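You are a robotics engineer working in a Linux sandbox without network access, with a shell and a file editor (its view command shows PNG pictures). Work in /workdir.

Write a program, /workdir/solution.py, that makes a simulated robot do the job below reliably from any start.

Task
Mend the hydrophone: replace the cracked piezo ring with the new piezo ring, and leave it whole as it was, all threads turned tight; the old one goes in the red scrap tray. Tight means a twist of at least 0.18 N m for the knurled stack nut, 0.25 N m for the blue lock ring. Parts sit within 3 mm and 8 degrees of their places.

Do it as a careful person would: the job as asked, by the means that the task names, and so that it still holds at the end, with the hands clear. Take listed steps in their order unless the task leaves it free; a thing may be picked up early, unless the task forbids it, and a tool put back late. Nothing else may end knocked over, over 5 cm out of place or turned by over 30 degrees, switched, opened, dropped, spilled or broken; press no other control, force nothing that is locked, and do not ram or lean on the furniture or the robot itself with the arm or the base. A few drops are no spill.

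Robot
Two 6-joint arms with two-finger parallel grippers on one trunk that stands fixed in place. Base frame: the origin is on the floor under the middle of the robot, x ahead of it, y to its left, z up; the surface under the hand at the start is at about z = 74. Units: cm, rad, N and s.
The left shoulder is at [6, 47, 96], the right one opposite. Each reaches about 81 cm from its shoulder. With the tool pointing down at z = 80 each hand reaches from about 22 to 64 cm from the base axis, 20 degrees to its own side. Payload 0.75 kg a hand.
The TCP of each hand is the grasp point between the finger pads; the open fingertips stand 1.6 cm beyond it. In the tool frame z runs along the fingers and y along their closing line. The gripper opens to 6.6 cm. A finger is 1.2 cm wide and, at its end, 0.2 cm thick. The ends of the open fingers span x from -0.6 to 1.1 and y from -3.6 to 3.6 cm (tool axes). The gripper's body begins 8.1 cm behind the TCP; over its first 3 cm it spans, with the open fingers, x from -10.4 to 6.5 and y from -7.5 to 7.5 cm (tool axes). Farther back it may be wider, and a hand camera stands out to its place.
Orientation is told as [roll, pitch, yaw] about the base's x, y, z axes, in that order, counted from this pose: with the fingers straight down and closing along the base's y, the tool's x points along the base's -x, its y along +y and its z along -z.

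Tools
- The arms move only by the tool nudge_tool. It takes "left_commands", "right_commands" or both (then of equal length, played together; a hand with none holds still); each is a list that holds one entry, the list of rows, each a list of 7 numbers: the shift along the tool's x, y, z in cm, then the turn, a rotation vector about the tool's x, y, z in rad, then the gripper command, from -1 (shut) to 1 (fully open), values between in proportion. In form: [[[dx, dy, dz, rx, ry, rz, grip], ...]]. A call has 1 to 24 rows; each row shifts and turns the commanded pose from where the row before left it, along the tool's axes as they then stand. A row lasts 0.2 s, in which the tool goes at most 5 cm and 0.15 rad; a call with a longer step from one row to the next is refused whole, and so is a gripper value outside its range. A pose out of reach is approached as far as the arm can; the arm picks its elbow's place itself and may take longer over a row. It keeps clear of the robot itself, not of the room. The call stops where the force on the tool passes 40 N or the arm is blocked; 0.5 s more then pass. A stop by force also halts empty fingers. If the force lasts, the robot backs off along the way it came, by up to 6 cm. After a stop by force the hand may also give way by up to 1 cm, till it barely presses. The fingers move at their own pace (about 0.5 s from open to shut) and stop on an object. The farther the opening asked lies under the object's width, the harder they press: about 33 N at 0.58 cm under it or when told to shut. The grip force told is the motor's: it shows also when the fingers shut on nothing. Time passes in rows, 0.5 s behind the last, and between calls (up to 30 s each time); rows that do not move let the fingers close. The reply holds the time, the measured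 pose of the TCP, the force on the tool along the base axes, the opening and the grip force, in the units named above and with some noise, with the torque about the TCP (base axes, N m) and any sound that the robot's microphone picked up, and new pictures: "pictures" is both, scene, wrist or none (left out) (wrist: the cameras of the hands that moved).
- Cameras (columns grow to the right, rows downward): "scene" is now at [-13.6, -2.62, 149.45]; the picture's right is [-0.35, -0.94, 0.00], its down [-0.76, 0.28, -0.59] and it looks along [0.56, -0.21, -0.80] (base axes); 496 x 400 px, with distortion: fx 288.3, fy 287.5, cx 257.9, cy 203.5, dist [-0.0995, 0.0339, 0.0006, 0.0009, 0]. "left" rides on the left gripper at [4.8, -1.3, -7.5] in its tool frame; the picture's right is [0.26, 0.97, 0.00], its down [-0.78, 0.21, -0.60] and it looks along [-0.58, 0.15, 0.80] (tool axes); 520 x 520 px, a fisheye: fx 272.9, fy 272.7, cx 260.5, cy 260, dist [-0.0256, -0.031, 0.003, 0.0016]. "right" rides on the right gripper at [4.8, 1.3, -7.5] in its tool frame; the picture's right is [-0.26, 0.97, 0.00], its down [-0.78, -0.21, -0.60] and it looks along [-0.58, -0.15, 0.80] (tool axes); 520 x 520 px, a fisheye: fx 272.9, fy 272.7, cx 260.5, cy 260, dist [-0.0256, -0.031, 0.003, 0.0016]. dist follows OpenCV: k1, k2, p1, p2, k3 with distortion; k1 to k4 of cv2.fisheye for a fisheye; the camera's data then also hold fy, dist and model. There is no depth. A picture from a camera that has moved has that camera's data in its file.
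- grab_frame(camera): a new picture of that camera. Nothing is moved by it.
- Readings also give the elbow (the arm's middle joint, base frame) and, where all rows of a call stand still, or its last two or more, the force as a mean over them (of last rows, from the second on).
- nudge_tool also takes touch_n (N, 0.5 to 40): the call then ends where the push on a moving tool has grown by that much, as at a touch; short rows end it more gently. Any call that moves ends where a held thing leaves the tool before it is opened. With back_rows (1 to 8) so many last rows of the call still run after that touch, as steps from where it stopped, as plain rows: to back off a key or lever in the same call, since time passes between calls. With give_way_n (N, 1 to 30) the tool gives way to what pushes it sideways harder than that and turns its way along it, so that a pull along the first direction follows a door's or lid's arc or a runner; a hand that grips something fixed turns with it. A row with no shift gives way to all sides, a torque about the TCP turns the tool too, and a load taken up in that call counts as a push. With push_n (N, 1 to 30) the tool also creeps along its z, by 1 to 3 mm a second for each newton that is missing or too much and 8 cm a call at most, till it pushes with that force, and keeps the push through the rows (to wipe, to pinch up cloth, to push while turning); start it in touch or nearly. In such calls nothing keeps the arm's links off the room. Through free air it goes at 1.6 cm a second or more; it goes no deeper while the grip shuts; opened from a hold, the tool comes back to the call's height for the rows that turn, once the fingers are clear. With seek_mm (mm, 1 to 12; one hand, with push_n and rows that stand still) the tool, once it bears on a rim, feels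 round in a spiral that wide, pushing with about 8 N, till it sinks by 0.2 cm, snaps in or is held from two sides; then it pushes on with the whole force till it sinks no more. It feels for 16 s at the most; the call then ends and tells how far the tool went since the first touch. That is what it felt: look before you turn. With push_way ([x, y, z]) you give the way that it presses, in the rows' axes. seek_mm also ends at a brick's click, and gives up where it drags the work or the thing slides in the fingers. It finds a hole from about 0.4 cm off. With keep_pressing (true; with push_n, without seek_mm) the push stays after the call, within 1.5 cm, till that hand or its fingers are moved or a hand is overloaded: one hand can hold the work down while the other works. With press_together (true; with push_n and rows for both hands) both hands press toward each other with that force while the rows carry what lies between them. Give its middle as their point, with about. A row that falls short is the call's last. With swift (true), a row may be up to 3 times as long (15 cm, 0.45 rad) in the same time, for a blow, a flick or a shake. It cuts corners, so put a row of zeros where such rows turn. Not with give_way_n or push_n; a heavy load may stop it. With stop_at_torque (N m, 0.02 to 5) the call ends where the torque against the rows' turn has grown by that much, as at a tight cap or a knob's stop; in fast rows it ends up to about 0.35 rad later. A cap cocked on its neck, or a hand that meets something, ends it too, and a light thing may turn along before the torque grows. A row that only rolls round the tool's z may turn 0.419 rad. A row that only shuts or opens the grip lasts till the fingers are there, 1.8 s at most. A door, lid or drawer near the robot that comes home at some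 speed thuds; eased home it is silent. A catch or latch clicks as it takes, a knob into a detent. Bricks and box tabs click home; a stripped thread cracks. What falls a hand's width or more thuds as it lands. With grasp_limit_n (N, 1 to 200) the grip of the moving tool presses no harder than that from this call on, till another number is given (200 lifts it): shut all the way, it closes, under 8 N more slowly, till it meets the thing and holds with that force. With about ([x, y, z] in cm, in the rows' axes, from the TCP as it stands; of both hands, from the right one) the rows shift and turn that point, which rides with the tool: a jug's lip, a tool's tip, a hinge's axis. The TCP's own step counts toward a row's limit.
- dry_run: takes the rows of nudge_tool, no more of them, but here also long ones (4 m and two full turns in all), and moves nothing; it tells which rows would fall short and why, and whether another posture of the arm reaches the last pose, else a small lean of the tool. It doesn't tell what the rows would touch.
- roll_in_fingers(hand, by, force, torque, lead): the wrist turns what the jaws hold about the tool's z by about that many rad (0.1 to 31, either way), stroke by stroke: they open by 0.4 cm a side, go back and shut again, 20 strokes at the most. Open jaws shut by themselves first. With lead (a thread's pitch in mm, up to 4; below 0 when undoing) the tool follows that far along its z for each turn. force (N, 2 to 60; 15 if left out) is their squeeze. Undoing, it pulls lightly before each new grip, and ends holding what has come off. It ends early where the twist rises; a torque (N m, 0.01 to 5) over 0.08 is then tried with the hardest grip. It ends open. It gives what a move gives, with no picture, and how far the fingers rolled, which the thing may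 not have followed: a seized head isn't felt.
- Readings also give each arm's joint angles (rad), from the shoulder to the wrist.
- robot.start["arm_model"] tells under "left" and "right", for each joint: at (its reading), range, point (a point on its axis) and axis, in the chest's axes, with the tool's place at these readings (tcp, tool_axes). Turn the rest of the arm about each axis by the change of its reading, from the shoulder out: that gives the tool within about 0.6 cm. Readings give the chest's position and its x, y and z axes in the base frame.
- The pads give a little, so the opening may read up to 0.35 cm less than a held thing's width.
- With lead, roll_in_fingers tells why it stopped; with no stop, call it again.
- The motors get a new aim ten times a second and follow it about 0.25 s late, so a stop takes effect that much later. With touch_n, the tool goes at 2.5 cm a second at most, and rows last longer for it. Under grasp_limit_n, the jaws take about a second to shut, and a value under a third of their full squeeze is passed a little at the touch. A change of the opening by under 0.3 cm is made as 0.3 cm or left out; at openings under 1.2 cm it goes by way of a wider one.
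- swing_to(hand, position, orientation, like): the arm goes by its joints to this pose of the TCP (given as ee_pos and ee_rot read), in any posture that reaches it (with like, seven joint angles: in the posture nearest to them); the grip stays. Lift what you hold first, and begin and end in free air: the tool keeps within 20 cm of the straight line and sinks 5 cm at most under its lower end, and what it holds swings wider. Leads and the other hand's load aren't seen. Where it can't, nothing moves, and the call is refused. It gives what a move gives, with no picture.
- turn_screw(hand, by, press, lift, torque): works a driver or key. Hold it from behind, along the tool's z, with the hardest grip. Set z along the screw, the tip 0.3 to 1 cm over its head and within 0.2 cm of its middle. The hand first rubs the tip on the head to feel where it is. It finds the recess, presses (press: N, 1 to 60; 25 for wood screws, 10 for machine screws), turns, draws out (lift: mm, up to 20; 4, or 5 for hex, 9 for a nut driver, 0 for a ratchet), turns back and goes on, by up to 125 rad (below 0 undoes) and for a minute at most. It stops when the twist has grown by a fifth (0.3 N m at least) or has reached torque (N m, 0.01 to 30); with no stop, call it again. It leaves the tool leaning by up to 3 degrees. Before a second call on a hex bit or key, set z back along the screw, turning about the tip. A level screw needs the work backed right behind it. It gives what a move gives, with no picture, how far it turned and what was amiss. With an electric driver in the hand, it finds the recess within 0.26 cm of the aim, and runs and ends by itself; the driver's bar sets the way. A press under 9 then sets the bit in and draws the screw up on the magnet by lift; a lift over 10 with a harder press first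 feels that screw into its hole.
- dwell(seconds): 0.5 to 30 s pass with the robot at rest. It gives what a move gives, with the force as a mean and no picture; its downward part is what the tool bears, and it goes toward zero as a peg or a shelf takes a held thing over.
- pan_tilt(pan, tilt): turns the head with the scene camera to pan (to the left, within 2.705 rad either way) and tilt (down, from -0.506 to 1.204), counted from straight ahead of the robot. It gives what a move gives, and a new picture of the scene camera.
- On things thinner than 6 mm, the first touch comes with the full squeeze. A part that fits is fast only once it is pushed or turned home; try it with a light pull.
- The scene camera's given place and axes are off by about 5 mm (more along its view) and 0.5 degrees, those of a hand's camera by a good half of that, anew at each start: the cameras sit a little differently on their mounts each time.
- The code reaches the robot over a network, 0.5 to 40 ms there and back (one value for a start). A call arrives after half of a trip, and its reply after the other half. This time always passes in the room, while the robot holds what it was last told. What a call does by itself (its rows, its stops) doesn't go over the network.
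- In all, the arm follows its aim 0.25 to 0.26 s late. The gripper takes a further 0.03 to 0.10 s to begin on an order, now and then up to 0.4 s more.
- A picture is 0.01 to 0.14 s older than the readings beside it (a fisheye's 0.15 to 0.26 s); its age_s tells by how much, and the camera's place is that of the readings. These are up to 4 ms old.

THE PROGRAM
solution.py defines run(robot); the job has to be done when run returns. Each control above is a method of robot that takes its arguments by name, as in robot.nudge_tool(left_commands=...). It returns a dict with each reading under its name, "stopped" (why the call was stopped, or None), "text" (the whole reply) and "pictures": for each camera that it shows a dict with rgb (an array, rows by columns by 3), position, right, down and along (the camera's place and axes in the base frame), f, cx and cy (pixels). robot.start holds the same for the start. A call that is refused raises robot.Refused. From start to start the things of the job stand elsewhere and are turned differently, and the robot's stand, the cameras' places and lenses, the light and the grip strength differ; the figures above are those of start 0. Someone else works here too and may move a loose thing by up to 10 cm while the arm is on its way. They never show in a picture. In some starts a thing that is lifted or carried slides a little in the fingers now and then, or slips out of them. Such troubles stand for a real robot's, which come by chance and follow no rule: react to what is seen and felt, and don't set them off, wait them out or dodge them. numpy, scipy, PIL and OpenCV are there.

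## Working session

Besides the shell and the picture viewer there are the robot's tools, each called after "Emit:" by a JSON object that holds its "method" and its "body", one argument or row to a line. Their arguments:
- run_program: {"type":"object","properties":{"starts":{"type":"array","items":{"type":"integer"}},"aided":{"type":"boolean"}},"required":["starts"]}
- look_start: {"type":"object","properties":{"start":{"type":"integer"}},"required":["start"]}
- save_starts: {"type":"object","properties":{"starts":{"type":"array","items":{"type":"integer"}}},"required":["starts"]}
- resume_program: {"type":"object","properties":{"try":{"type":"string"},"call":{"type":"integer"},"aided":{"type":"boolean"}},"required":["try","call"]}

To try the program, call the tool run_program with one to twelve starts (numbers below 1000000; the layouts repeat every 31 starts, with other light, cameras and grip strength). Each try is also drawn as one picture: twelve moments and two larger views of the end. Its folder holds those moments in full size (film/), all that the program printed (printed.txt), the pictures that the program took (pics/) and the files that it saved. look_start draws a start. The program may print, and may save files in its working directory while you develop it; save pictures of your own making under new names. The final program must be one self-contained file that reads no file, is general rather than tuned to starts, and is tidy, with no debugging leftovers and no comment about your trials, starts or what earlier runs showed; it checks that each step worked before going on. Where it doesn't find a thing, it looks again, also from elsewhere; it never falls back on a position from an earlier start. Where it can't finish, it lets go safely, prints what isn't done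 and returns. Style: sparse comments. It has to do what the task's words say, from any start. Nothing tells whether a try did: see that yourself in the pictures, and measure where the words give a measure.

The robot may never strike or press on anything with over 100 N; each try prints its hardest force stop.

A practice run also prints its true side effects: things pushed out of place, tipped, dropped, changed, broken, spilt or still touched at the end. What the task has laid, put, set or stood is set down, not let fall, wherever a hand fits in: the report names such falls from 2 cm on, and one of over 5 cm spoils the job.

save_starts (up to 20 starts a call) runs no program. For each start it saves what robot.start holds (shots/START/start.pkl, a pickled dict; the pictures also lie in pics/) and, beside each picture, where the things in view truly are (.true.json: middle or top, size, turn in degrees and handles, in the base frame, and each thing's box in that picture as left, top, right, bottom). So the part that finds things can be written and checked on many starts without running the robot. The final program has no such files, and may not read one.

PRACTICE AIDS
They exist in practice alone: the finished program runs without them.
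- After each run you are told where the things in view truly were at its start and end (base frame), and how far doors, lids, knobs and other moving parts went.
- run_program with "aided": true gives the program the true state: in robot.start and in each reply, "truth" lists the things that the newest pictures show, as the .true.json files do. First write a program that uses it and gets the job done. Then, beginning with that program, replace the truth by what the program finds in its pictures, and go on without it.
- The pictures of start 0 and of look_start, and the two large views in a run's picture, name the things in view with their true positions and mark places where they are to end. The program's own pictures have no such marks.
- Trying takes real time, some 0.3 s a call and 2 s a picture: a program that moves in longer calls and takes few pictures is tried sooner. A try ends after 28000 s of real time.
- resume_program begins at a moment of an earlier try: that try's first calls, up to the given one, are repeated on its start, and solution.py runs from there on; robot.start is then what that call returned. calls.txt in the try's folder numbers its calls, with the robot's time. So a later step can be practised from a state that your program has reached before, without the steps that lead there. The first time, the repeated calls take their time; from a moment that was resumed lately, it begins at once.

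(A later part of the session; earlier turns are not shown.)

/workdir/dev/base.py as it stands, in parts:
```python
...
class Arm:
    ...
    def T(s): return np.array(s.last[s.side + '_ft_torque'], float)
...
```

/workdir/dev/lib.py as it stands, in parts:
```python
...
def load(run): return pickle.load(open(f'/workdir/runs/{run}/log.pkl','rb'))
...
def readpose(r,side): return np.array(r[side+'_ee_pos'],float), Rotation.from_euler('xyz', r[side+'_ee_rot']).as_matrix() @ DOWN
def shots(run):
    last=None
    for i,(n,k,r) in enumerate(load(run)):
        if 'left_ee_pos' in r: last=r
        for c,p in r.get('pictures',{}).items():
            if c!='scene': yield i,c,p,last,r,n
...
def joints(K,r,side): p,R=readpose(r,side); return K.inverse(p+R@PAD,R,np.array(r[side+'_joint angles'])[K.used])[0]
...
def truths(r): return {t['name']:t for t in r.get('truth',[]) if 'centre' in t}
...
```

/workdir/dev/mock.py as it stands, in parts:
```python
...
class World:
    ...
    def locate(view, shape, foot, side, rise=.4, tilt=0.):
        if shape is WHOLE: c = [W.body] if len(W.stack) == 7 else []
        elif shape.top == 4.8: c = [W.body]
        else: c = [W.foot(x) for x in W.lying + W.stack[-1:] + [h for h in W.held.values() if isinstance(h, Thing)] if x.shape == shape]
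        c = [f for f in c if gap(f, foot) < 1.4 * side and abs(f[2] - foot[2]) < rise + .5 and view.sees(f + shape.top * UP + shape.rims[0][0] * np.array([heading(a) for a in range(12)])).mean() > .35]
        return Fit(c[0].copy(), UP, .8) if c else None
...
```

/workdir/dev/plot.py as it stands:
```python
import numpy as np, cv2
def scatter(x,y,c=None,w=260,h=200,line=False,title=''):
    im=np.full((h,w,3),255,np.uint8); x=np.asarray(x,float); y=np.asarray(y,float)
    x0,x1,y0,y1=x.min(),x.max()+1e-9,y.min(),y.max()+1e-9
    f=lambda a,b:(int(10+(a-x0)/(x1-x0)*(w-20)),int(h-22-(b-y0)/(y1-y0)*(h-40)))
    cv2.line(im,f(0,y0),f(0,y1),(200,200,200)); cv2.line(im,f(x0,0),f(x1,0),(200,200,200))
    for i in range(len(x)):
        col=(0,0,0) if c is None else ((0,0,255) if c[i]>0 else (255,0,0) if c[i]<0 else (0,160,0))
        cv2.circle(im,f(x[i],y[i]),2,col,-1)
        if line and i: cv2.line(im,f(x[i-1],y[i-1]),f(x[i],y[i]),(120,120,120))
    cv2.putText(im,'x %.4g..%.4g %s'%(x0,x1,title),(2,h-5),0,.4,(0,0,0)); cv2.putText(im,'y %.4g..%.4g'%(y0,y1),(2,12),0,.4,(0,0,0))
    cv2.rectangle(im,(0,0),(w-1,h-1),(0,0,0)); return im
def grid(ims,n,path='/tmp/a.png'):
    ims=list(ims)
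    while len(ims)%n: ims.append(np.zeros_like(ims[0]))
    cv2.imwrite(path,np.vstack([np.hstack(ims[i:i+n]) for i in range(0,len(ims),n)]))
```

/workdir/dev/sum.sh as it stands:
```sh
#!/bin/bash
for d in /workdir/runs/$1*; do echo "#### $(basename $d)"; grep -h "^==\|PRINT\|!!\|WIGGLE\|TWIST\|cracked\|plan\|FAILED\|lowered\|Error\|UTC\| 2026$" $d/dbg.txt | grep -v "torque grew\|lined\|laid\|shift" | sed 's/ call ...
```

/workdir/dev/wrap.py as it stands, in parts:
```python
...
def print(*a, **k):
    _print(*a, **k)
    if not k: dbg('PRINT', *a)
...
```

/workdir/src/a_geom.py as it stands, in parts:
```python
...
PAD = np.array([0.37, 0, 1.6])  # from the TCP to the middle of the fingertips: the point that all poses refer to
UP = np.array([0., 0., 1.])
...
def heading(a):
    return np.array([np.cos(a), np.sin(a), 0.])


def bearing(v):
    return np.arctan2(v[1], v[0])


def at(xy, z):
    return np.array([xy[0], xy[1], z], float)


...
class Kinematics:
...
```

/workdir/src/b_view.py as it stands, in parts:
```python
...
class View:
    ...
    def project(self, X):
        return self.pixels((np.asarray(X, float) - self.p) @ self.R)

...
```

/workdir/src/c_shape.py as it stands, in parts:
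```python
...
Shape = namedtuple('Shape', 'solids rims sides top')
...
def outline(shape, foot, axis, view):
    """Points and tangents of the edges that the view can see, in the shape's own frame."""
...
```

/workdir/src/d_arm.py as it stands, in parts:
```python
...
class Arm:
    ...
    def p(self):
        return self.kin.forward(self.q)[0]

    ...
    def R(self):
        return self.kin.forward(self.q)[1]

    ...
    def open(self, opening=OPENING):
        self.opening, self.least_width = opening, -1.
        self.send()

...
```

```bash
cd /workdir && dev/sum.sh 037 190
```

```text
#### 037_start15
Mon Dec 28 01:51:11 2026
   plan left [42.5 11.  74. ] 94 2.0 via [42.4  11.16 74.  ] spots [28.5 -1. ] [29.75  6.5 ] [28.5  12.75] [33.5  15.25] [28.5 19. ] [33.5 21.5] [39.75 21.5 ] [46.   20.25]
== setup done #71 t=129 real 187 [42.2, 11.3, 79.5] y-175 t0
== off6 done #113 t=228 real 540 [42.2, 11.4, 79.5] y-175 t0
   !! #119 None pop
== off5 done #125 t=249 real 597 [42.0, 11.6, 79.5] y-175 t0
   cracked lower piezo ring cracked [41.9, 12.3, 80.2] y-175 t0
== name done #130 t=256 real 617 [42.0, 11.6, 79.5] y-175 t0
== off4 done #170 t=348 real 997 [42.0, 11.6, 79.5] y-175 t0
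== off3 done #182 t=367 real 1065 [42.0, 11.6, 79.5] y-175 t0
== off2 done #194 t=387 real 1127 [42.0, 11.6, 79.5] y-175 t0
== off1 done #206 t=408 real 1177 [42.0, 11.6, 79.5] y-175 t0
== off0 done #218 t=431 real 1224 [42.0, 11.6, 79.5] y-175 t0
   lowered new piezo ring to 0.01
== on0 done #234 t=458 real 1278 [42.0, 11.6, 79.5] y-175 t0
   lowered brass electrode to 0.02
== on1 done #252 t=488 real 1346 [42.0, 11.6, 79.5] y-175 t0
   lowered upper piezo ring to -0.02
== on2 done #269 t=517 real 1425 [42.0, 11.6, 79.5] y-175 t0
   lowered green insulator to 0.05
== on3 done #284 t=542 real 1500 [42.0, 11.6, 79.5] y-175 t0
     WIGGLE #297 off [0.08 0.07 0.51] F [-9.0, 9.1, 7.0] nut [42.1, 12.2, 85.2] y-45 t1 -175 t1
   TWIST stack nut True u -0.03 idle 0.14
== on4 done #340 t=675 real 2000 [42.1, 11.7, 79.5] y-179 t0
   lowered black cap to 0.29
   !! #357 None snap
== on5 done #366 t=716 real 2103 [42.1, 11.7, 79.5] y-178 t0
   lowered yellow cage to 0.22
   TWIST yellow cage True u -0.04 idle 0.15
== on6 done #456 t=870 real 2800 [42.3, 11.7, 79.5] y171 t0
== unhold done #461 t=880 real 2822 [42.3, 11.7, 79.5] y171 t0
== scrap done #477 t=910 real 2879 [42.3, 11.7, 79.5] y171 t0
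== back done #487 t=925 real 2914 [42.7, 11.8, 79.5] y-146 t0
== home done #492 t=930 real 2922 [42.7, 11.8, 79.5] y-146 t0
Mon Dec 28 02:39:53 2026
#### 037_start3
Mon Dec 28 01:51:08 2026
   plan right [ 41.  -11.5  74. ] -95 2.0 via [ 44.04 -14.3   74.  ] spots [ 48.5 -18.5] [ 48.5 -28.5] [ 47.25 -34.75] [ 42.25 -27.25] [ 42.25 -37.25] [ 38.5  -22.25] [ 38.5  -32.25] [ 34.75
== setup done #87 t=159 real 238 [41.7, -12.0, 79.5] y-5 t0
== off6 done #122 t=246 real 538 [41.7, -12.3, 79.5] y-4 t0
   !! #130 None pop
== off5 done #136 t=268 real 600 [41.5, -12.4, 79.5] y-4 t0
   cracked lower piezo ring cracked [41.4, -13.2, 80.2] y-4 t0
== name done #141 t=276 real 621 [41.5, -12.4, 79.5] y-4 t0
== off4 done #178 t=366 real 981 [41.4, -12.5, 79.5] y-4 t0
== off3 done #190 t=386 real 1050 [41.4, -12.5, 79.5] y-4 t0
== off2 done #202 t=406 real 1111 [41.4, -12.5, 79.5] y-4 t0
== off1 done #214 t=426 real 1159 [41.4, -12.5, 79.5] y-4 t0
== off0 done #226 t=447 real 1199 [41.4, -12.5, 79.5] y-4 t0
   lowered new piezo ring to 0.01
== on0 done #244 t=477 real 1254 [41.4, -12.5, 79.5] y-4 t0
   lowered brass electrode to -0.04
== on1 done #259 t=503 real 1308 [41.5, -12.5, 79.5] y-4 t0
     WIGGLE #272 off [-0.07  0.09 -0.15] F [9.7, 8.1, -2.1] piezo r [41.3, -13.2, 84.8] y16 t1  y-4 t0
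   lowered upper piezo ring to -0.08
== on2 done #277 t=537 real 1390 [41.5, -12.5, 79.5] y-4 t0
   lowered green insulator to -0.08
== on3 done #291 t=560 real 1454 [41.5, -12.5, 79.5] y-4 t0
     WIGGLE #304 off [0.23 0.1  0.6 ] F [-5.2, -4.9, 9.6] nut [41.8, -13.1, 85.4] y114 t1  y-4 t0
     WIGGLE #315 off [0.16 0.16 0.6 ] F [-5.2, -4.6, 7.5] nut [41.8, -13.1, 85.4] y115 t1  y-4 t0
     WIGGLE #324 off [-0.05  0.07  0.64] F [-9.3, -7.6, 5.7] nut [41.5, -13.1, 85.1] y115 t0  y-4 t0
   TWIST stack nut True u -0.16 idle 0.11
== on4 done #359 t=746 real 2057 [41.5, -12.4, 79.5] y-10 t0
   lowered black cap to -0.00
   !! #377 None snap
== on5 done #387 t=792 real 2179 [41.4, -12.5, 79.5] y-7 t0
   lowered yellow cage to 0.17
   TWIST yellow cage True u -0.02 idle 0.14
== on6 done #477 t=950 real 2930 [41.4, -12.2, 79.5] y-18 t0
== unhold done #482 t=960 real 2953 [41.3, -12.3, 79.5] y-17 t0
== scrap done #499 t=992 real 3002 [41.3, -12.3, 79.5] y-17 t0
== back done #519 t=1024 real 3070 [46.5, -16.8, 79.5] y-121 t0
== home done #524 t=1029 real 3075 [46.5, -16.8, 79.5] y-121 t0
Mon Dec 28 02:42:23 2026
#### 037_start6
Mon Dec 28 01:51:11 2026
   plan right [35. -1. 74.] -95 2.0 via [35.82  7.87 74.  ] spots [ 48.5  -12.25] [ 47.25 -19.75] [41.  -8.5] [ 43.5  -24.75] [ 39.75 -16.  ] [ 37.25 -21.  ] [ 34.75 -12.25] [ 34.75 -26.  ]
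PRINT Trying again: the hydrophone does not stand as planned.
   plan right [35. -1. 74.] -95 2.0 via [34.78 -0.03 74.  ] spots [ 48.5  -12.25] [ 47.25 -19.75] [41.  -8.5] [ 43.5  -24.75] [ 39.75 -16.  ] [ 37.25 -21.  ] [ 34.75 -12.25] [ 34.75 -26.  ]
== setup done #142 t=253 real 378 [36.0, -0.9, 79.5] y-8 t0
== off6 done #185 t=346 real 727 [36.2, -1.0, 79.5] y-4 t0
   !! #192 None pop
== off5 done #198 t=367 real 789 [36.0, -1.1, 79.5] y-4 t0
   cracked lower piezo ring cracked [35.9, -1.8, 80.2] y-4 t0
== name done #203 t=374 real 812 [36.0, -1.1, 79.5] y-4 t0
== off4 done #242 t=463 real 1167 [36.0, -1.1, 79.6] y-4 t2
== off3 done #256 t=486 real 1241 [36.0, -1.1, 79.6] y-4 t3
== off2 done #269 t=508 real 1301 [36.0, -1.2, 79.7] y-4 t3
== off1 done #284 t=532 real 1353 [36.0, -1.2, 79.7] y-5 t4
PRINT Trying again: the lower piezo ring is not in sight.
   GRIP FAILED #301 r [34.56 -0.65 80.15] yaw 86 F [-0.3, -2.4, -0.2] T [0.19, -0.07, 0.03] w 0.56
PRINT Trying again: the lower piezo ring could not be gripped.
PRINT Trying again: the lower piezo ring is not in sight.
PRINT Trying again: the lower piezo ring is not in sight.
    def off(i): return lambda j: (j.cracked is None or i >= j.parts.index(j.cracked)) and j.attempt(j.take_off, j.parts[i])
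PRINT 761, in attempt
== off1 done #338 t=596 real 1468 [36.0, -1.0, 79.5] y-5 t0
Mon Dec 28 02:15:39 2026
```

```bash
cd /workdir && sed -n '/^== name/,/^PRINT Trying again: the lower piezo ring could/p' runs/037_start6/dbg.txt | cut -c1-200 | grep -v "^     settle.*True" 
```

```text
== name done #203 t=374 real 812 calls 756 body [36.0, -1.1, 79.5] y-4 t0
     fit #205 h0.9 [34.56 -0.44 84.04] tilt [0.4 0. ] s 0.71
   grip #209 r [34.55 -0.53 84.53] yaw -84 F [8.3, 9.1, 1.0] T [-0.03, 0.22, 0.08] w 2.45
     turn #211 u 0.00 yaw 3.52 False [34.46 -0.53 84.61] Tz -0.11 Fz -1.1 2.39 nut [35.9, -1.8, 84.6] y-87 t0 [36.0, -1.1, 79.5] y-4 t0
   grip #213 r [34.45 -0.52 84.57] yaw -84 F [5.8, 8.0, 0.3] T [-0.03, 0.18, -0.01] w 2.39
     turn #214 u 0.79 yaw 3.52 False [34.55 -0.53 84.64] Tz -0.18 Fz 0.0 2.39 nut [36.0, -1.9, 84.7] y-161 t0 [36.0, -1.1, 79.5] y-5 t0
   grip #216 r [34.45 -0.55 84.64] yaw -84 F [6.9, 9.7, 0.0] T [-0.08, 0.19, 0.01] w 2.41
     turn #217 u 1.59 yaw 3.52 False [34.68 -0.55 84.74] Tz -0.07 Fz -1.7 2.39 nut [36.1, -1.9, 84.8] y127 t1 [36.1, -1.0, 79.5] y-4 t1
   grip #219 r [34.49 -0.47 84.84] yaw -84 F [4.6, 7.4, 0.1] T [-0.04, 0.15, 0.04] w 2.41
     turn #220 u 2.38 yaw 3.51 False [34.66 -0.58 84.97] Tz -0.08 Fz 0.4 2.39 nut [36.0, -1.9, 84.9] y54 t1 [36.0, -1.1, 79.5] y-4 t1
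   grip #222 r [34.37 -0.48 84.94] yaw -84 F [1.4, 1.6, -0.6] T [0.1, -0.16, 0.0] w 2.41
     turn #223 u 3.17 yaw 3.51 False [34.76 -0.6  85.03] Tz -0.11 Fz -2.2 2.39 nut [36.1, -2.0, 85.0] y-17 t2 [36.1, -1.1, 79.6] y-4 t2
   grip #228 r [34.41 -0.45 84.93] yaw -84 F [-2.8, -4.8, -0.5] T [0.12, -0.06, -0.02] w 2.41
     turn #229 u 3.97 yaw 3.51 False [34.87 -0.62 85.  ] Tz -0.12 Fz -3.3 2.38 nut [36.0, -2.0, 85.1] y-89 t2 [36.0, -1.1, 79.6] y-4 t2
   grip #231 r [34.43 -0.47 85.04] yaw -84 F [3.2, 5.1, 0.1] T [0.05, -0.13, 0.03] w 2.39
     turn #232 u 4.76 yaw 3.52 False [34.83 -0.6  85.12] Tz -0.06 Fz -4.5 2.38 nut [36.0, -2.0, 85.2] y-160 t2 [36.0, -1.1, 79.6] y-4 t2
   grip #234 r [34.43 -0.56 85.12] yaw -84 F [1.3, 0.0, 0.0] T [0.15, -0.22, 0.02] w 2.39
     turn #235 u 5.55 yaw 3.51 False [34.74 -0.59 85.25] Tz -0.08 Fz -2.7 2.39 nut [36.0, -2.0, 85.3] y127 t3 [36.0, -1.1, 79.6] y-4 t2
     shift #236 to [34.74 -0.59 86.55] off [-0.08 -0.01  0.34] F [0.3, 0.3, -4.3] nut [35.9, -2.0, 86.9] y127 t3  y-4 t2
     comes_up 1.3 True
     shift #237 to [34.55 -0.46 87.38] off [ 0.02 -0.09  0.04] F [-1.8, -3.1, -3.7] nut [35.8, -2.0, 87.5] y127 t3  y-4 t2
     fit #239 h1.4 [ 35.08 -25.7   73.58] tilt [0.2 0.2] s 0.79
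     shift #241 to [41.   -8.5  74.05] off [-0.25  0.24  0.4 ] F [-1.0, -0.3, 5.9] nut [42.1, -9.8, 74.5] y-77 t2  y-4 t2
   laid stack nut [40.75 -8.26 74.  ]
== off4 done #242 t=463 real 1167 calls 1109 body [36.0, -1.1, 79.6] y-4 t2
     fit #244 h1.0 [34.47 -0.65 83.12] tilt [ 0.3 -1.3] s 0.61
   grip #248 r [34.4  -0.7  83.44] yaw 86 F [-1.6, -2.0, -0.7] T [-0.01, 0.0, 0.02] w 2.68
     shift #249 to [34.4  -0.7  84.74] off [0.02 0.02 0.1 ] F [0.7, 3.1, -3.6] insulator [35.8, -2.0, 85.1] y-6 t3  y-4 t3
     comes_up 1.3 True
     shift #250 to [34.48 -0.71 86.24] off [-0.06  0.16  0.09] F [0.0, 1.8, -4.3] insulator [35.8, -1.9, 86.6] y-6 t3  y-4 t3
     fit #252 h1.4 [ 35.09 -25.52  73.84] tilt [ 3.3 -1.1] s 0.83
     shift #255 to [ 43.47 -24.78  74.04] off [-0.19  0.33  0.27] F [-1.1, -1.1, 9.2] insulator [43.9, -26.0, 74.6] y-56 t3  y-4 t3
   laid green insulator [ 43.31 -24.42  74.  ]
== off3 done #256 t=486 real 1241 calls 1181 body [36.0, -1.1, 79.6] y-4 t3
     fit #258 h1.4 [34.61 -0.67 81.79] tilt [-2.2 -4.2] s 0.68
   grip #262 r [34.57 -0.64 82.05] yaw 86 F [-1.5, 0.0, 1.1] T [0.08, 0.06, 0.06] w 2.74
     shift #263 to [34.57 -0.64 83.35] off [-0.02  0.04 -0.19] F [-0.4, 0.0, -4.6] piezo r [35.9, -2.1, 83.6] y-5 t3  y-4 t3
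     comes_up 1.3 True
     shift #264 to [34.58 -0.64 86.25] off [-0.07  0.13 -0.28] F [0.9, 1.3, -3.8] piezo r [35.9, -2.0, 86.4] y-5 t3  y-4 t3
     fit #266 h1.4 [ 35.05 -25.54  73.92] tilt [0.3 0.5] s 0.76
     fit #266 h0.9 [41.   -8.08 73.77] tilt [0.1 0.2] s 0.84
     shift #268 to [ 39.86 -16.    74.05] off [-0.27  0.27  0.15] F [-5.2, -4.5, 7.7] piezo r [40.3, -17.1, 74.7] y-88 t0  y-4 t3
   laid upper piezo ring [ 39.48 -15.72  74.  ]
== off2 done #269 t=508 real 1301 calls 1239 body [36.0, -1.2, 79.7] y-4 t3
     fit #271 h0.8 [34.56 -0.71 81.16] tilt [-0.1 -0.3] s 0.58
     settle #276 False [-0.17 -0.24 -0.39] bias [-0.12 -0.08 -0.28]
   grip #277 r [34.43 -0.9  80.83] yaw 86 F [1.2, 2.0, -0.1] T [-0.05, -0.04, -0.04] w 2.72
     shift #278 to [34.43 -0.9  82.13] off [-0.   -0.04 -0.47] F [0.5, 0.9, -5.3] electrode [35.8, -2.1, 82.3] y-5 t4  y-5 t3
     comes_up 1.3 True
     shift #279 to [34.57 -0.91 85.82] off [-0.07 -0.21 -0.33] F [0.8, 1.2, -5.4] electrode [35.9, -2.3, 86.1] y-5 t4  y-5 t3
     fit #281 h1.4 [ 35.18 -25.67  73.7 ] tilt [-1.6  2.9] s 0.91
     shift #283 to [ 37.04 -21.17  73.62] off [0.15 0.47 0.86] F [-4.8, -3.4, 21.9]   y-4 t4
   laid brass electrode [ 37.4  -20.53  74.  ]
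== off1 done #284 t=532 real 1353 calls 1289 body [36.0, -1.2, 79.7] y-5 t4
     fit #286 h1.4 [34.51 -0.76 79.01] tilt [-0.1 -0.5] s 0.67
     fit #288 h1.4 [34.66 -0.74 79.03] tilt [-0.  -0.1] s 0.77
     fit #290 h1.4 [34.43 -0.72 79.02] tilt [-0.1 -0.1] s 0.69
PRINT Trying again: the lower piezo ring is not in sight.
     shift #293 to [34.61 -0.63 89.  ] off [-0.01  0.18  0.13] F [2.3, 5.2, -2.2] None  y-5 t4
   grip #295 l [36.23  1.89 74.9 ] yaw 85 F [-0.4, 1.1, -0.2] T [-0.04, -0.06, 0.01] w 1.06
     fit #298 h1.4 [34.43 -0.7  79.51] tilt [-0.  -0.2] s 0.56
   GRIP FAILED #301 r [34.56 -0.65 80.15] yaw 86 F [-0.3, -2.4, -0.2] T [0.19, -0.07, 0.03] w 0.56
PRINT Trying again: the lower piezo ring could not be gripped.
```

View /workdir/runs/037_start6/film.png

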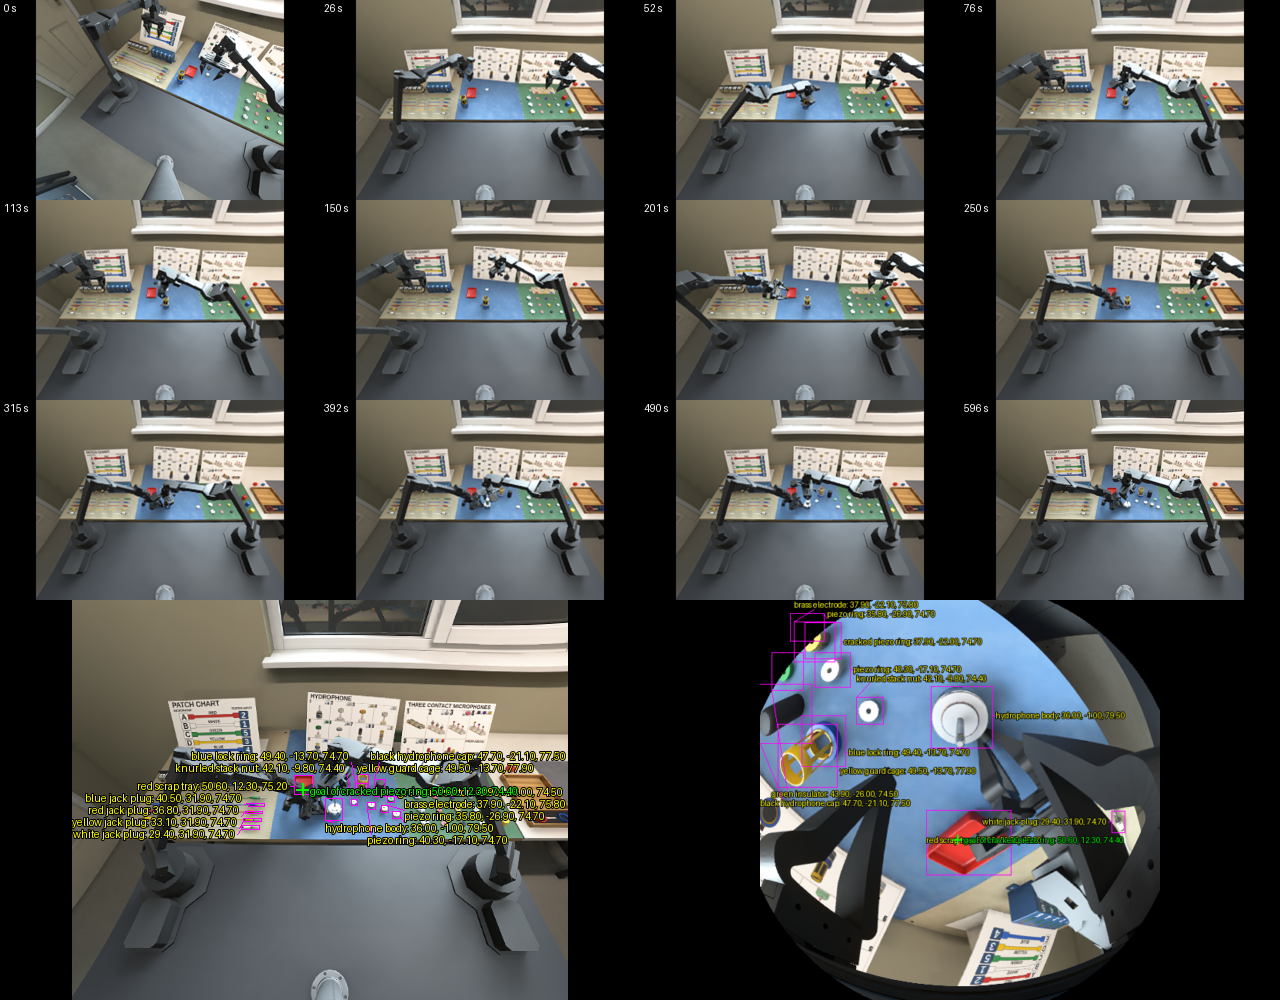

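```bash
cd /workdir && cat dev/lg.py && cat > /tmp/q.py <<'E'
import sys; sys.path.insert(0,'/workdir/dev')
from lib import *
for run,side,a,b in (('037_start6','left',138,296),('037_start3','left',84,480),('037_start15','right',68,460)):
    L=load(run); K=Kinematics(L[0][2],side); print(run)
    idx=[i for i in range(a,b) if 'left_ee_pos' in L[i][2]]
    for i in idx[:6]+idx[6::(12 if '6' in run[-1] else 40)]:
        r=L[i][2]; p,R=readpose(r,side); T=truths(r).get('hydrophone body')
        print(i,list(L[i][1])[0][:5],np.round(p+R@PAD,2),np.round(np.degrees(joints(K,r,side)),2),r[side+'_wrist_force'],r[side+'_ft_torque'],r[side+'_grip_width'],T and T['tilt'])
E
python /tmp/q.py; sed -n '/^== off2/,/^== off1/p' runs/037_start6/dbg.txt | cut -c1-150 | head -5; python dev/lg.py 037_start6 271 278
```

```text
import sys; sys.path.insert(0,'/workdir/dev')
from base import *
log=pickle.load(open(f'/workdir/runs/{sys.argv[1]}/log.pkl','rb'))
a,b=int(sys.argv[2]),int(sys.argv[3])
for i,(n,k,r) in enumerate(log):
    if not a<=i<=b or n=='grab_frame': continue
    sides=[s for s in ('left','right') if s+'_commands' in k or k.get('hand')==s]
    for s in sides:
        rows=np.array(k[s+'_commands'][0]) if s+'_commands' in k else np.zeros((0,7))
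        ex=[l[:150] for l in r['text'].split('\n') if not l.startswith(('t:','left_','right_','chest','head','left joints','right joints','stops so far'))]
        print(i,r['t'],n[:5],s[0],len(rows),rows[:,:6].sum(0).round(2),{x:y for x,y in k.items() if 'comm' not in x},'p',r[s+'_ee_pos'],'F',r[s+'_wrist_force'],'T',r[s+'_ft_torque'],'w',r[s+'_grip_width'],ex or '')
037_start6
138 left_ [36.59  3.34 76.67] [ 42.5   39.19 101.76  77.05  32.62  65.77] [-0.3, 1.6, 0.0] [0.01, -0.05, -0.13] 3.29 0
139 left_ [36.67  2.03 75.32] [43.87 42.13 99.08 78.33 31.32 65.42] [-2.6, 2.2, 0.7] [0.02, -0.05, 0.03] 3.29 0
140 left_ [36.63  1.97 75.13] [43.95 42.41 99.13 79.33 31.18 64.88] [1.8, 0.1, -0.2] [0.02, 0.01, -0.01] 3.29 0
141 left_ [36.65  1.99 75.12] [43.89 42.45 99.07 79.19 31.3  64.88] [1.6, -1.3, 0.3] [-0.07, 0.02, -0.02] 1.13 0
142 left_ [36.67  1.99 75.12] [44.09 42.32 98.93 78.   30.82 66.15] [-1.3, 2.5, 2.8] [-0.1, 0.0, -0.05] 1.13 0
143 right [36.67  1.99 75.13] [44.11 42.3  98.86 77.64 30.78 66.14] [-0.3, 1.5, -0.8] [-0.07, 0.11, -0.09] 1.13 0
144 right [36.67  1.99 75.13] [44.13 42.28 98.82 77.35 30.73 66.44] [-1.3, 1.2, -1.0] [-0.08, 0.09, -0.09] 1.13 0
156 right [36.52  1.86 75.08] [44.36 42.36 98.72 77.21 30.71 66.57] [-0.9, 1.1, -1.2] [0.05, 0.0, 0.01] 1.13 0
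168 right [36.6   1.95 74.99] [44.26 42.44 98.71 77.14 30.64 66.6 ] [-0.8, -1.6, -0.9] [0.07, -0.05, -0.03] 1.08 0
180 right [36.67  2.   74.98] [44.2  42.42 98.79 77.34 30.52 66.54] [-0.2, -1.6, -2.8] [0.02, 0.01, -0.02] 1.06 0
192 right [36.49  1.88 74.99] [44.38 42.44 98.77 77.35 30.65 66.67] [-0.9, -0.4, -3.4] [-0.04, 0.03, -0.02] 1.06 0
204 right [36.51  1.92 74.95] [44.35 42.47 98.78 77.3  30.62 66.49] [0.2, -1.7, -3.1] [0.02, -0.01, -0.03] 1.06 0
216 right [36.53  1.93 74.93] [44.3  42.53 98.71 77.21 30.7  66.54] [-0.3, -0.3, -1.1] [0.08, -0.02, -0.01] 1.04 1
228 right [36.53  2.04 74.86] [44.29 42.49 98.84 77.01 30.53 66.75] [-0.4, 0.5, -1.5] [0.08, -0.04, 0.02] 0.88 2
240 right [36.58  2.09 74.77] [44.23 42.59 98.82 77.05 30.47 66.63] [0.3, -0.1, -3.3] [0.08, -0.02, -0.02] 0.85 2
252 right [36.59  2.07 74.8 ] [44.22 42.59 98.8  77.11 30.5  66.58] [-0.1, 0.1, -3.1] [0.08, 0.04, -0.03] 0.83 3
264 right [36.58  2.06 74.83] [44.23 42.56 98.78 77.01 30.55 66.79] [-0.2, 0.1, -2.7] [0.07, 0.02, -0.04] 0.83 3
276 right [36.59  2.04 74.85] [44.24 42.52 98.88 77.41 30.47 66.41] [-0.6, -1.0, -2.3] [0.04, 0.03, -0.01] 0.83 3
288 right [36.61  2.02 74.9 ] [44.24 42.48 98.82 77.24 30.49 66.6 ] [-0.1, 0.1, -3.7] [0.04, 0.03, -0.03] 0.83 4
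037_start3
84 left_ [42.74 -7.94 77.67] [45.83 57.46 62.12 56.22 41.06 98.53] [-2.0, 1.3, 1.8] [0.0, 0.03, 0.01] 3.29 0
85 left_ [42.68 -9.37 76.21] [ 46.86  61.54  56.7   54.79  41.26 100.77] [-2.2, 1.1, 1.0] [0.06, -0.01, 0.01] 3.29 0
86 left_ [42.73 -9.36 76.23] [ 46.83  61.5   56.8   54.96  41.11 100.43] [2.7, -0.9, 1.2] [0.05, 0.12, -0.09] 1.51 0
87 left_ [42.73 -9.36 76.23] [ 46.82  61.53  56.73  54.94  41.2  100.45] [-3.7, 4.7, -0.2] [-0.05, -0.15, 0.14] 1.51 0
88 right [42.72 -9.35 76.23] [ 46.83  61.52  56.69  54.74  41.25 100.69] [-3.0, 2.8, -1.9] [-0.07, -0.05, 0.1] 1.51 0
89 right [42.72 -9.35 76.23] [ 46.83  61.52  56.69  54.74  41.25 100.69] [-2.8, 3.5, -1.1] [-0.03, -0.05, 0.16] 1.51 0
90 right [42.73 -9.35 76.23] [ 46.79  61.62  56.49  54.67  41.48 100.69] [-2.4, 3.2, -0.2] [-0.04, -0.06, 0.11] 1.51 0
130 right [42.51 -9.47 76.16] [ 46.99  61.73  56.36  54.53  41.59 100.95] [-1.2, 0.4, -1.8] [-0.09, 0.04, -0.01] 1.15 0
170 right [42.51 -9.47 76.15] [ 46.99  61.74  56.36  54.54  41.59 100.94] [0.6, 0.4, -1.2] [-0.01, -0.02, 0.0] 1.15 0
210 right [42.49 -9.47 76.15] [ 47.01  61.71  56.42  54.57  41.55 100.91] [-0.8, 0.9, -1.4] [-0.06, 0.01, 0.0] 1.13 0
250 right [42.49 -9.47 76.15] [ 47.    61.73  56.37  54.55  41.62 100.89] [0.4, -0.2, -1.0] [0.0, 0.01, 0.02] 1.15 0
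290 right [42.5  -9.47 76.15] [ 47.    61.73  56.39  54.55  41.57 100.93] [-0.6, -0.7, -1.6] [0.04, 0.01, -0.02] 1.15 0
330 right [42.28 -9.59 76.15] [ 47.22  61.66  56.53  54.62  41.49 100.87] [-1.4, -0.6, -0.8] [0.0, 0.0, 0.03] 1.15 0
370 right [42.73 -9.3  76.16] [ 46.75  61.64  56.58  54.74  41.45 100.27] [0.4, 0.2, -0.3] [0.03, -0.11, -0.06] 1.15 0
410 right [42.61 -9.38 76.14] [ 46.84  61.75  56.41  54.74  41.65 100.37] [-1.1, 1.3, 0.0] [0.02, -0.02, -0.1] 1.15 0
450 right [42.61 -9.41 76.14] [ 46.87  61.77  56.37  54.7   41.58 100.43] [-0.7, 0.0, -0.3] [-0.03, -0.05, 0.02] 1.15 0
037_start15
68 right [43.82  7.13 77.75] [44.32 57.38 62.85 58.56 41.18 93.24] [5.6, 4.7, -2.4] [-0.02, 0.04, 0.06] 3.3 0
69 right [43.48  8.51 76.32] [45.48 61.08 58.11 57.34 41.46 95.53] [-6.5, -6.2, 1.4] [0.02, -0.05, -0.01] 3.3 0
70 right [43.59  8.56 76.31] [45.46 61.11 58.23 57.87 41.04 95.06] [2.8, 1.8, 1.8] [0.04, 0.09, 0.11] 1.52 0
71 right [43.58  8.54 76.31] [45.44 61.08 58.28 57.9  41.08 94.97] [-6.4, -4.7, 1.1] [0.05, -0.17, -0.17] 1.52 0
72 left_ [43.58  8.52 76.32] [45.43 61.09 58.17 57.64 41.24 95.15] [-5.5, -5.4, 0.1] [0.03, -0.09, -0.09] 1.52 0
73 left_ [43.57  8.53 76.32] [45.41 61.18 57.99 57.57 41.42 95.23] [-6.4, -6.1, 0.4] [0.04, -0.12, -0.12] 1.52 0
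74 left_ [43.58  8.53 76.32] [45.38 61.24 57.85 57.5  41.56 95.23] [-5.3, -5.1, 1.1] [0.0, -0.1, -0.07] 1.52 0
114 left_ [43.72  8.38 76.08] [45.22 61.48 57.83 57.56 41.48 95.32] [0.0, -0.2, -0.4] [0.0, -0.02, -0.06] 1.12 0
154 left_ [43.41  8.59 76.07] [45.51 61.54 57.75 57.64 41.6  95.26] [-0.1, 0.5, 0.3] [-0.04, 0.06, 0.05] 1.12 0
194 left_ [43.44  8.58 76.07] [45.53 61.48 57.84 57.57 41.42 95.35] [-0.2, -1.3, 0.0] [0.0, 0.01, 0.01] 1.12 0
234 left_ [43.49  8.55 76.09] [45.49 61.43 57.9  57.57 41.34 95.36] [0.0, -0.1, 0.5] [-0.05, -0.01, 0.01] 1.12 0
274 left_ [43.49  8.55 76.09] [45.48 61.46 57.83 57.55 41.42 95.39] [-0.3, 0.5, -0.2] [-0.03, 0.02, 0.01] 1.12 0
314 left_ [43.46  8.58 76.11] [45.5  61.48 57.76 57.5  41.51 95.51] [-0.4, 0.3, -0.3] [-0.02, 0.04, 0.04] 1.12 0
354 left_ [43.38  8.61 76.07] [45.47 61.64 57.6  57.72 41.84 95.4 ] [-1.3, 0.1, -0.7] [-0.01, 0.05, -0.07] 1.14 0
394 left_ [43.57  8.51 76.02] [45.32 61.69 57.59 57.74 41.7  95.26] [-0.4, 0.4, 0.3] [-0.03, -0.07, -0.12] 1.12 0
434 left_ [43.49  8.53 75.96] [45.37 61.74 57.62 57.83 41.73 95.18] [0.2, 0.5, -0.7] [-0.07, -0.05, -0.08] 1.12 0
== off2 done #269 t=508 real 1301 calls 1239 body [36.0, -1.2, 79.7] y-4 t3
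     fit #271 h0.8 [34.56 -0.71 81.16] tilt [-0.1 -0.3] s 0.58
     settle #272 True [0.24 0.   0.02] bias [-0.12 -0.08 -0.28]
     settle #276 False [-0.17 -0.24 -0.39] bias [-0.12 -0.08 -0.28]
   grip #277 r [34.43 -0.9  80.83] yaw 86 F [1.2, 2.0, -0.1] T [-0.05, -0.04, -0.04] w 2.72
271 511.7 nudge r 1 [-0.  0.  0.  0.  0.  0.] {'pictures': 'wrist'} p [35.95, -1.06, 88.69] F [-0.4, 1.3, 2.8] T [-0.03, 0.09, -0.04] w 4.43 
272 513.7 nudge r 5 [-0.29 -0.11  4.42  0.   -0.01  0.  ] {} p [36.36, -1.25, 83.71] F [-1.2, -1.5, 0.6] T [-0.04, 0.04, 0.0] w 4.43 
273 515.3 nudge r 5 [-0.19  0.32  1.08 -0.   -0.   -0.01] {} p [36.08, -1.02, 82.57] F [3.3, 4.7, 0.1] T [-0.05, 0.07, 0.05] w 4.43 
274 516.6 nudge r 4 [ 0.1  -0.19 -0.45  0.   -0.01  0.  ] {} p [35.88, -1.35, 82.47] F [-1.8, -3.9, -1.3] T [0.05, -0.02, -0.03] w 4.43 
275 517.9 nudge r 4 [-0.12 -0.16 -0.    0.   -0.    0.  ] {} p [36.1, -0.95, 82.69] F [3.6, 7.1, -0.7] T [0.04, 0.03, -0.06] w 4.43 
276 519.2 nudge r 4 [ 0.34  0.11  0.21 -0.    0.01 -0.  ] {} p [35.93, -1.46, 82.2] F [0.1, 2.2, -1.6] T [0.08, -0.01, 0.04] w 4.43 
277 520.1 nudge r 1 [-0. -0.  0.  0.  0.  0.] {'grasp_limit_n': 200} p [35.95, -1.48, 82.22] F [1.2, 2.0, -0.1] T [-0.05, -0.04, -0.04] w 2.72 
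278 521.6 nudge r 5 [-0.29 -0.1  -1.95  0.01 -0.02 -0.  ] {} p [35.96, -1.53, 83.05] F [0.5, 0.9, -5.3] T [0.06, -0.11, -0.04] w 2.72 
```

```bash
cd /workdir && cat dev/w5.py dev/pics.py; python - <<'E'
import sys; sys.path.insert(0,'/workdir/dev')
from lib import *
ims=[]
for run,side in (('037_start6','left'),('037_start3','left'),('037_start15','right')):
    S=[(i,c,p) for i,c,p,*_ in shots(run) if c==side]; print([i for i,_,_ in S])
    ims.append(cv2.resize(S[[k for k,(i,_,_) in enumerate(S) if i>{'037_start6':150,'037_start3':100,'037_start15':90}[run]][0]][2]['rgb'][:,:,::-1],(520,520)))
cv2.imwrite('/tmp/a.png',np.hstack(ims))
E
grep -h "joints\|mount" runs/037_start*/dbg.txt | cut -c1-170
```

```text
from lib import *
def chain(*parts):
    L=[]
    for run,n in parts: l=load(run); L+=l[:n+1] if not L else l[1:n+1]
    return L
def table(L,side):
    s0=L[0][2]; K=Kinematics(s0,side); p,R=readpose(s0,side); out=[]; qprev=joints(K,s0,side); qc=qprev
    for i,(n,k,r) in enumerate(L[1:],1):
        if side+'_commands' not in k: continue
        q=joints(K,r,side); seq=[qc]
        for row in k[side+'_commands'][0]:
            p=p+R@np.array(row[:3]); R=R@rotation(row[3:6]); qc=K.inverse(p+R@PAD,R,qc)[0]; seq.append(qc)
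        if r['stopped']: p,R=readpose(r,side); qc=q
        else: out.append(dict(i=i,q0=qprev,q=q,seq=np.array(seq),F=np.array(r[side+'_wrist_force']),w=r[side+'_grip_width'],swift=k.get('swift',False),p=K.forward(q)[0],K=K))
        qprev=q
    return out
if __name__=='__main__':
    L=chain(('031_start1',113),('032_start1',54),('033_start1',68),('034_start1',168))
    T=table(L,'right'); pickle.dump([{k:v for k,v in t.items() if k!='K'} for t in T],open('/tmp/T.pkl','wb'))
    ims=[]
    for j in range(6):
        X=[];Y=[];C=[];N=[]
        for t in T:
            d=t['q'][j]-t['q0'][j]
            if abs(t['F'][2])>5.5 or abs(d)<.002 or t['swift']: continue
            s=np.sign(d); peak=(t['seq'][-4:,j]*s).max()*s
            X.append(t['i']);Y.append((peak-t['q'][j])*1e3);C.append(s)
        X,Y,C=map(np.array,(X,Y,C)); ims.append(scatter(X,Y,C,w=480,h=300,title='j%d'%(j+1)))
        print(j+1,'up %.1f +-%.1f'%(np.median(Y[C>0]),Y[C>0].std()),'down %.1f +-%.1f'%(np.median(Y[C<0]),Y[C<0].std()),len(X))
    grid(ims,3)
import sys; sys.path.insert(0,'/workdir/dev')
from base import *
from plot import *
run=sys.argv[1]
log=pickle.load(open(f'/workdir/runs/{run}/log.pkl','rb'))
P=[(i,c,p) for i,(n,k,r) in enumerate(log) if i for c,p in r.get('pictures',{}).items()]
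sel=eval(sys.argv[2]) if len(sys.argv)>2 else range(len(P))
n=int(sys.argv[3]) if len(sys.argv)>3 else 4
box=eval(sys.argv[4]) if len(sys.argv)>4 else (0,520,0,520)
size=int(sys.argv[5]) if len(sys.argv)>5 else 400
ims=[]
for k in sel:
    i,c,p=P[k]; im=cv2.rotate(p['rgb'][box[0]:box[1],box[2]:box[3],::-1],cv2.ROTATE_180) if c!='scene' else p['rgb'][:,:,::-1]
    im=cv2.resize(im,(size,size*(box[1]-box[0])//(box[3]-box[2])),interpolation=cv2.INTER_CUBIC); cv2.putText(im,f'{k} #{i} {c}',(2,14),0,.5,(0,255,255)); ims.append(im)
print(len(P),'pictures'); grid(ims,n)
[0, 5, 8, 10, 12, 14, 16, 18, 20, 82, 110, 112, 114, 116, 118, 135, 203]
[0, 54, 56, 58, 60, 62, 82, 141]
[0, 44, 46, 48, 50, 52, 64, 130]
   mount 1.00 [ 4.94 -1.17 -9.52]
   joints left [42.2  11.21 74.  ] [1.  1.  0.2 0.5 8.5] [ 0.01 -0.09  0.09  0.53 -0.49 -2.64]
   joints left [42.31 11.32 74.  ] [0.7 1.3 0.2 0.4 1. ] [ 0.   -0.08  0.09  0.26 -0.51 -2.45]
   joints left [42.18 11.07 74.  ] [1.2 1.  0.2 1.2 1.3 0.9] [ 0.   -0.28  0.38  0.75 -0.92 -2.  ]
   joints left [42.19 11.07 74.  ] [1.2 1.1 0.2 1.1 1.4 0.9] [ 0.   -0.27  0.37  0.75 -0.92 -2.  ]
   mount 0.98 [ 4.06  1.36 -8.83]
   joints right [43.44 10.75 74.  ] [0.6 0.9 0.7 0.3 0.3] [ 0.   -0.03  0.33 -4.68 -0.11  0.61]
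   joints right [43.44 10.75 74.  ] [0.6 0.9 0.7 0.2 0.3] [ 0.   -0.03  0.33 -4.68 -0.11  0.6 ]
   !! #323 stopped in row 20 (left hand): the torque grew by the amount asked None
   !! #440 stopped in row 3 (left hand): the torque grew by the amount asked None
   mount 1.00 [ 4.74  1.3  -9.16]
   joints right [ 47.08 -17.11  74.  ] [0.3 1.3 0.4 0.5 1.1] [ 0.   -0.05 -0.52  1.61 -1.    0.66]
   joints right [ 47.07 -17.1   74.  ] [0.3 1.3 0.4 0.5 1.1] [ 0.   -0.05 -0.5   1.63 -1.01  0.64]
   joints right [ 41.62 -11.98  74.  ] [0.6 1.4 0.4 0.5 0.8 1.1] [ 0.   -0.18 -0.38  1.51 -1.3   0.69]
   joints right [ 41.62 -11.98  74.  ] [0.6 1.4 0.4 0.5 0.8 1.1] [ 0.   -0.18 -0.39  1.51 -1.28  0.7 ]
   mount 0.96 [ 4.41 -1.42 -8.81]
   joints left [ 43.32 -11.95  74.  ] [0.6 0.6 0.7 0.2 0.3] [ 0.    0.32 -0.01 -3.57 -1.57 -0.4 ]
   joints left [ 43.32 -11.95  74.  ] [0.5 0.6 0.7 0.2 0.2] [ 0.    0.31 -0.01 -3.56 -1.57 -0.43]
   !! #353 stopped in row 11 (right hand): the torque grew by the amount asked None
   !! #460 stopped in row 3 (right hand): the torque grew by the amount asked None
   mount 1.00 [ 4.65 -1.12 -8.79]
   joints left [36.61 16.62 74.  ] [0.6 0.9 0.1 0.5] [-0.   -0.11  0.04 -0.59  0.64 -2.48]
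   joints left [36.63 16.73 74.  ] [0.4 1.2 0.1 0.4 0.7] [-0.   -0.07  0.01 -0.78  0.78 -2.47]
   mount 1.00 [ 4.06  1.35 -8.97]
   joints right [34.7   1.02 74.  ] [1.1 0.1 0.5 0.9 0.7 0.5 0.5 0.6 1.4] [ 0.   -0.28 -0.03  5.3   0.19  5.41]
   joints right [34.72  1.03 74.  ] [1.1 0.2 0.5 0.8 0.5 0.8 0.5 0.6 0.6 1.3] [ 0.   -0.33  0.06  5.28  0.09  5.36]
   joints right [34.58  0.93 74.  ] [0.4 0.4 0.3 0.1] [ 0.   -0.31  0.04  5.27  0.04  5.51]
   joints right [34.56  0.95 74.  ] [0.6 0.4 0.2 0.1 0.8] [ 0.   -0.31  0.03  5.31  0.05  5.51]
   joints right [34.55 -0.32 74.  ] [0.8 0.5 1.1 0.5 1. ] [-0.   -0.36  0.12  5.29 -0.1   5.56]
   joints right [34.53 -0.3  74.  ] [1.  0.6 0.5 1.3 0.6 0.9] [-0.   -0.36  0.13  5.33 -0.11  5.59]
   joints left [35.93 -1.45 74.  ] [0.7 0.8 0.4 0.8] [-0.    0.08 -0.12 -0.98  0.87 -2.56]
   joints left [35.93 -1.54 74.  ] [0.6 0.9 0.4 0.4 0.7] [-0.    0.23 -0.32 -0.86  1.02 -2.47]
```

View /tmp/a.png

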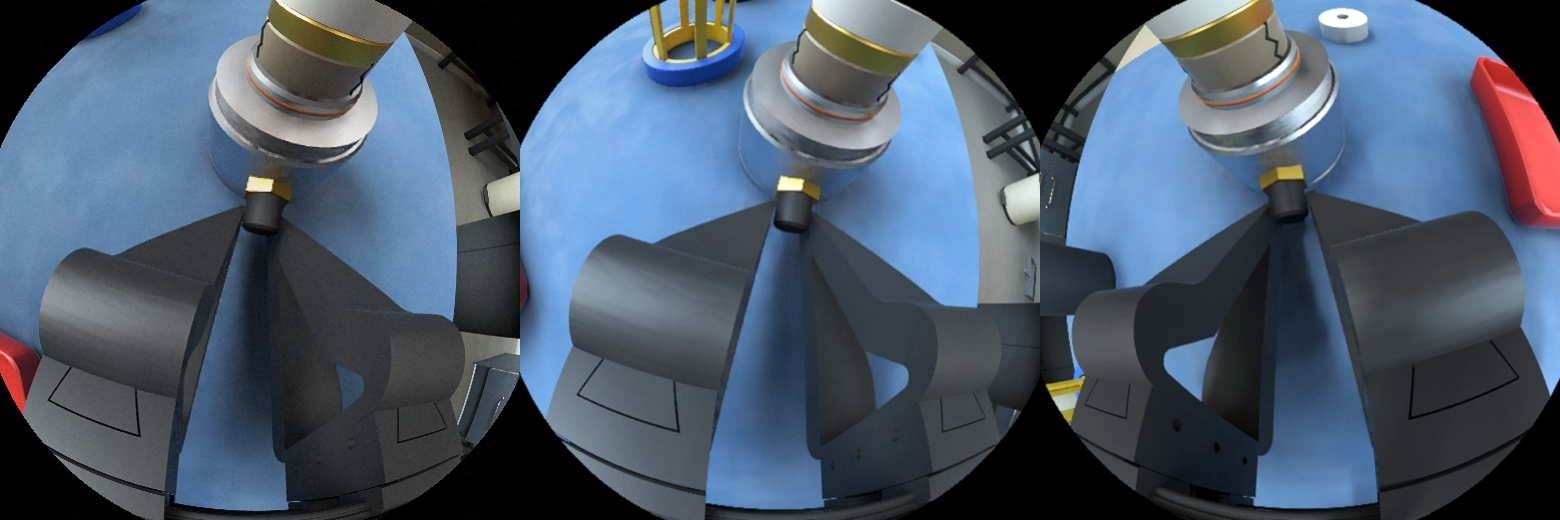

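```bash
cd /workdir && cat dev/fits.py; cat > /tmp/q.py <<'E'
import sys; sys.path.insert(0,'/workdir/dev')
from lib import *
def views(run):
    V,F=pickle.load(open(f'/workdir/runs/{run}/views.pkl','rb')); out=[]
    for d in V:
        v=object.__new__(View); v.__dict__.update(d); v.image=cv2.GaussianBlur(v.rgb.astype(np.float32),(0,0),.7); out.append(v)
    return out
ims=[]
SH=Shape([(2.44,0,0,4.8),(1.45,0,4.8,9)],[(2.44,4.8),(1.385,6.9),(1.385,7.7)],[(1.418,5.5,6.9)],7.7)
for run,n in (('037_start6',203),('037_start3',141),('037_start15',130)):
    v=[v for v in views(run) if v.n==n][0]; p,R,w=v.hand; way=bearing(R[:,2]); guess=at(p+3.3*heading(way),p[2]-1.25)
    f=locate(v,SH,guess,1.5,1.2); d=p-f.foot
    print(run,'pad',p,'foot',f.foot,'back %.2f side %.2f up %.2f'%(-d@heading(way),d@heading(way+np.pi/2),d[2]),'lean %.0f'%np.degrees(np.arccos(-R[2,2])),f.score)
    im=cv2.resize(v.rgb[:,:,::-1],None,fx=3,fy=3,interpolation=cv2.INTER_CUBIC)
    P,T=outline(SH,f.foot,f.axis,v)
    for q in v.project(P+f.foot): cv2.circle(im,tuple(((q+.5)*3-.5).astype(int).tolist()),1,(0,0,255),-1)
    for r in (2.6,3,3.5,4,4.5):
        for a in np.linspace(0,2*np.pi,24):
            q=v.project(f.foot-r*heading(way)+2.1*UP+.57*(np.cos(a)*UP+np.sin(a)*heading(way+np.pi/2))); cv2.circle(im,tuple(((q+.5)*3-.5).astype(int).tolist()),1,(0,255,0),-1)
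    ims.append((255*(im[0:840,500:1060]/255.)**.6).astype(np.uint8))
cv2.imwrite('/tmp/a.png',np.hstack(ims))
E
python /tmp/q.py; sed -n '/^def views/,/return out/p' /tmp/q.py >> dev/lib.py
```

```text
from lib import *
def loadv(run):
    V,F=pickle.load(open(f'/workdir/runs/{run}/views.pkl','rb'))
    def mk(d):
        v=object.__new__(View); v.__dict__.update(d); v.image=cv2.GaussianBlur(v.rgb.astype(np.float32),(0,0),.7); return v
    return [mk(v) for v in V],[(mk(v),Shape(*s),Fit(*f),n) for v,s,f,n in F]
if __name__=='__main__':
    V,F=loadv(sys.argv[1]); sel=eval(sys.argv[2]) if len(sys.argv)>2 else range(len(F)); size=int(sys.argv[4]) if len(sys.argv)>4 else 260
    F=[F[i]+(i,) for i in sel if i<len(F)]
    grid([cv2.rotate(draw(v,s,f,size,'%d #%d'%(i,n)),cv2.ROTATE_180) if 0 else draw(v,s,f,size,'%d #%d'%(i,n)) for v,s,f,n,i in F],int(sys.argv[3]) if len(sys.argv)>3 else 6)
037_start6 pad [36.173  1.844 74.907] foot [35.865 -1.722 74.173] back 3.58 side 0.09 up 0.73 lean 42 0.9343515189758269
037_start3 pad [43.157 -8.881 75.231] foot [ 42.961 -12.438  74.004] back 3.56 side 0.00 up 1.23 lean 44 0.8536710339619568
037_start15 pad [43.553  7.654 75.044] foot [43.284 11.176 73.993] back 3.53 side 0.02 up 1.05 lean 44 0.8940826717159063
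```

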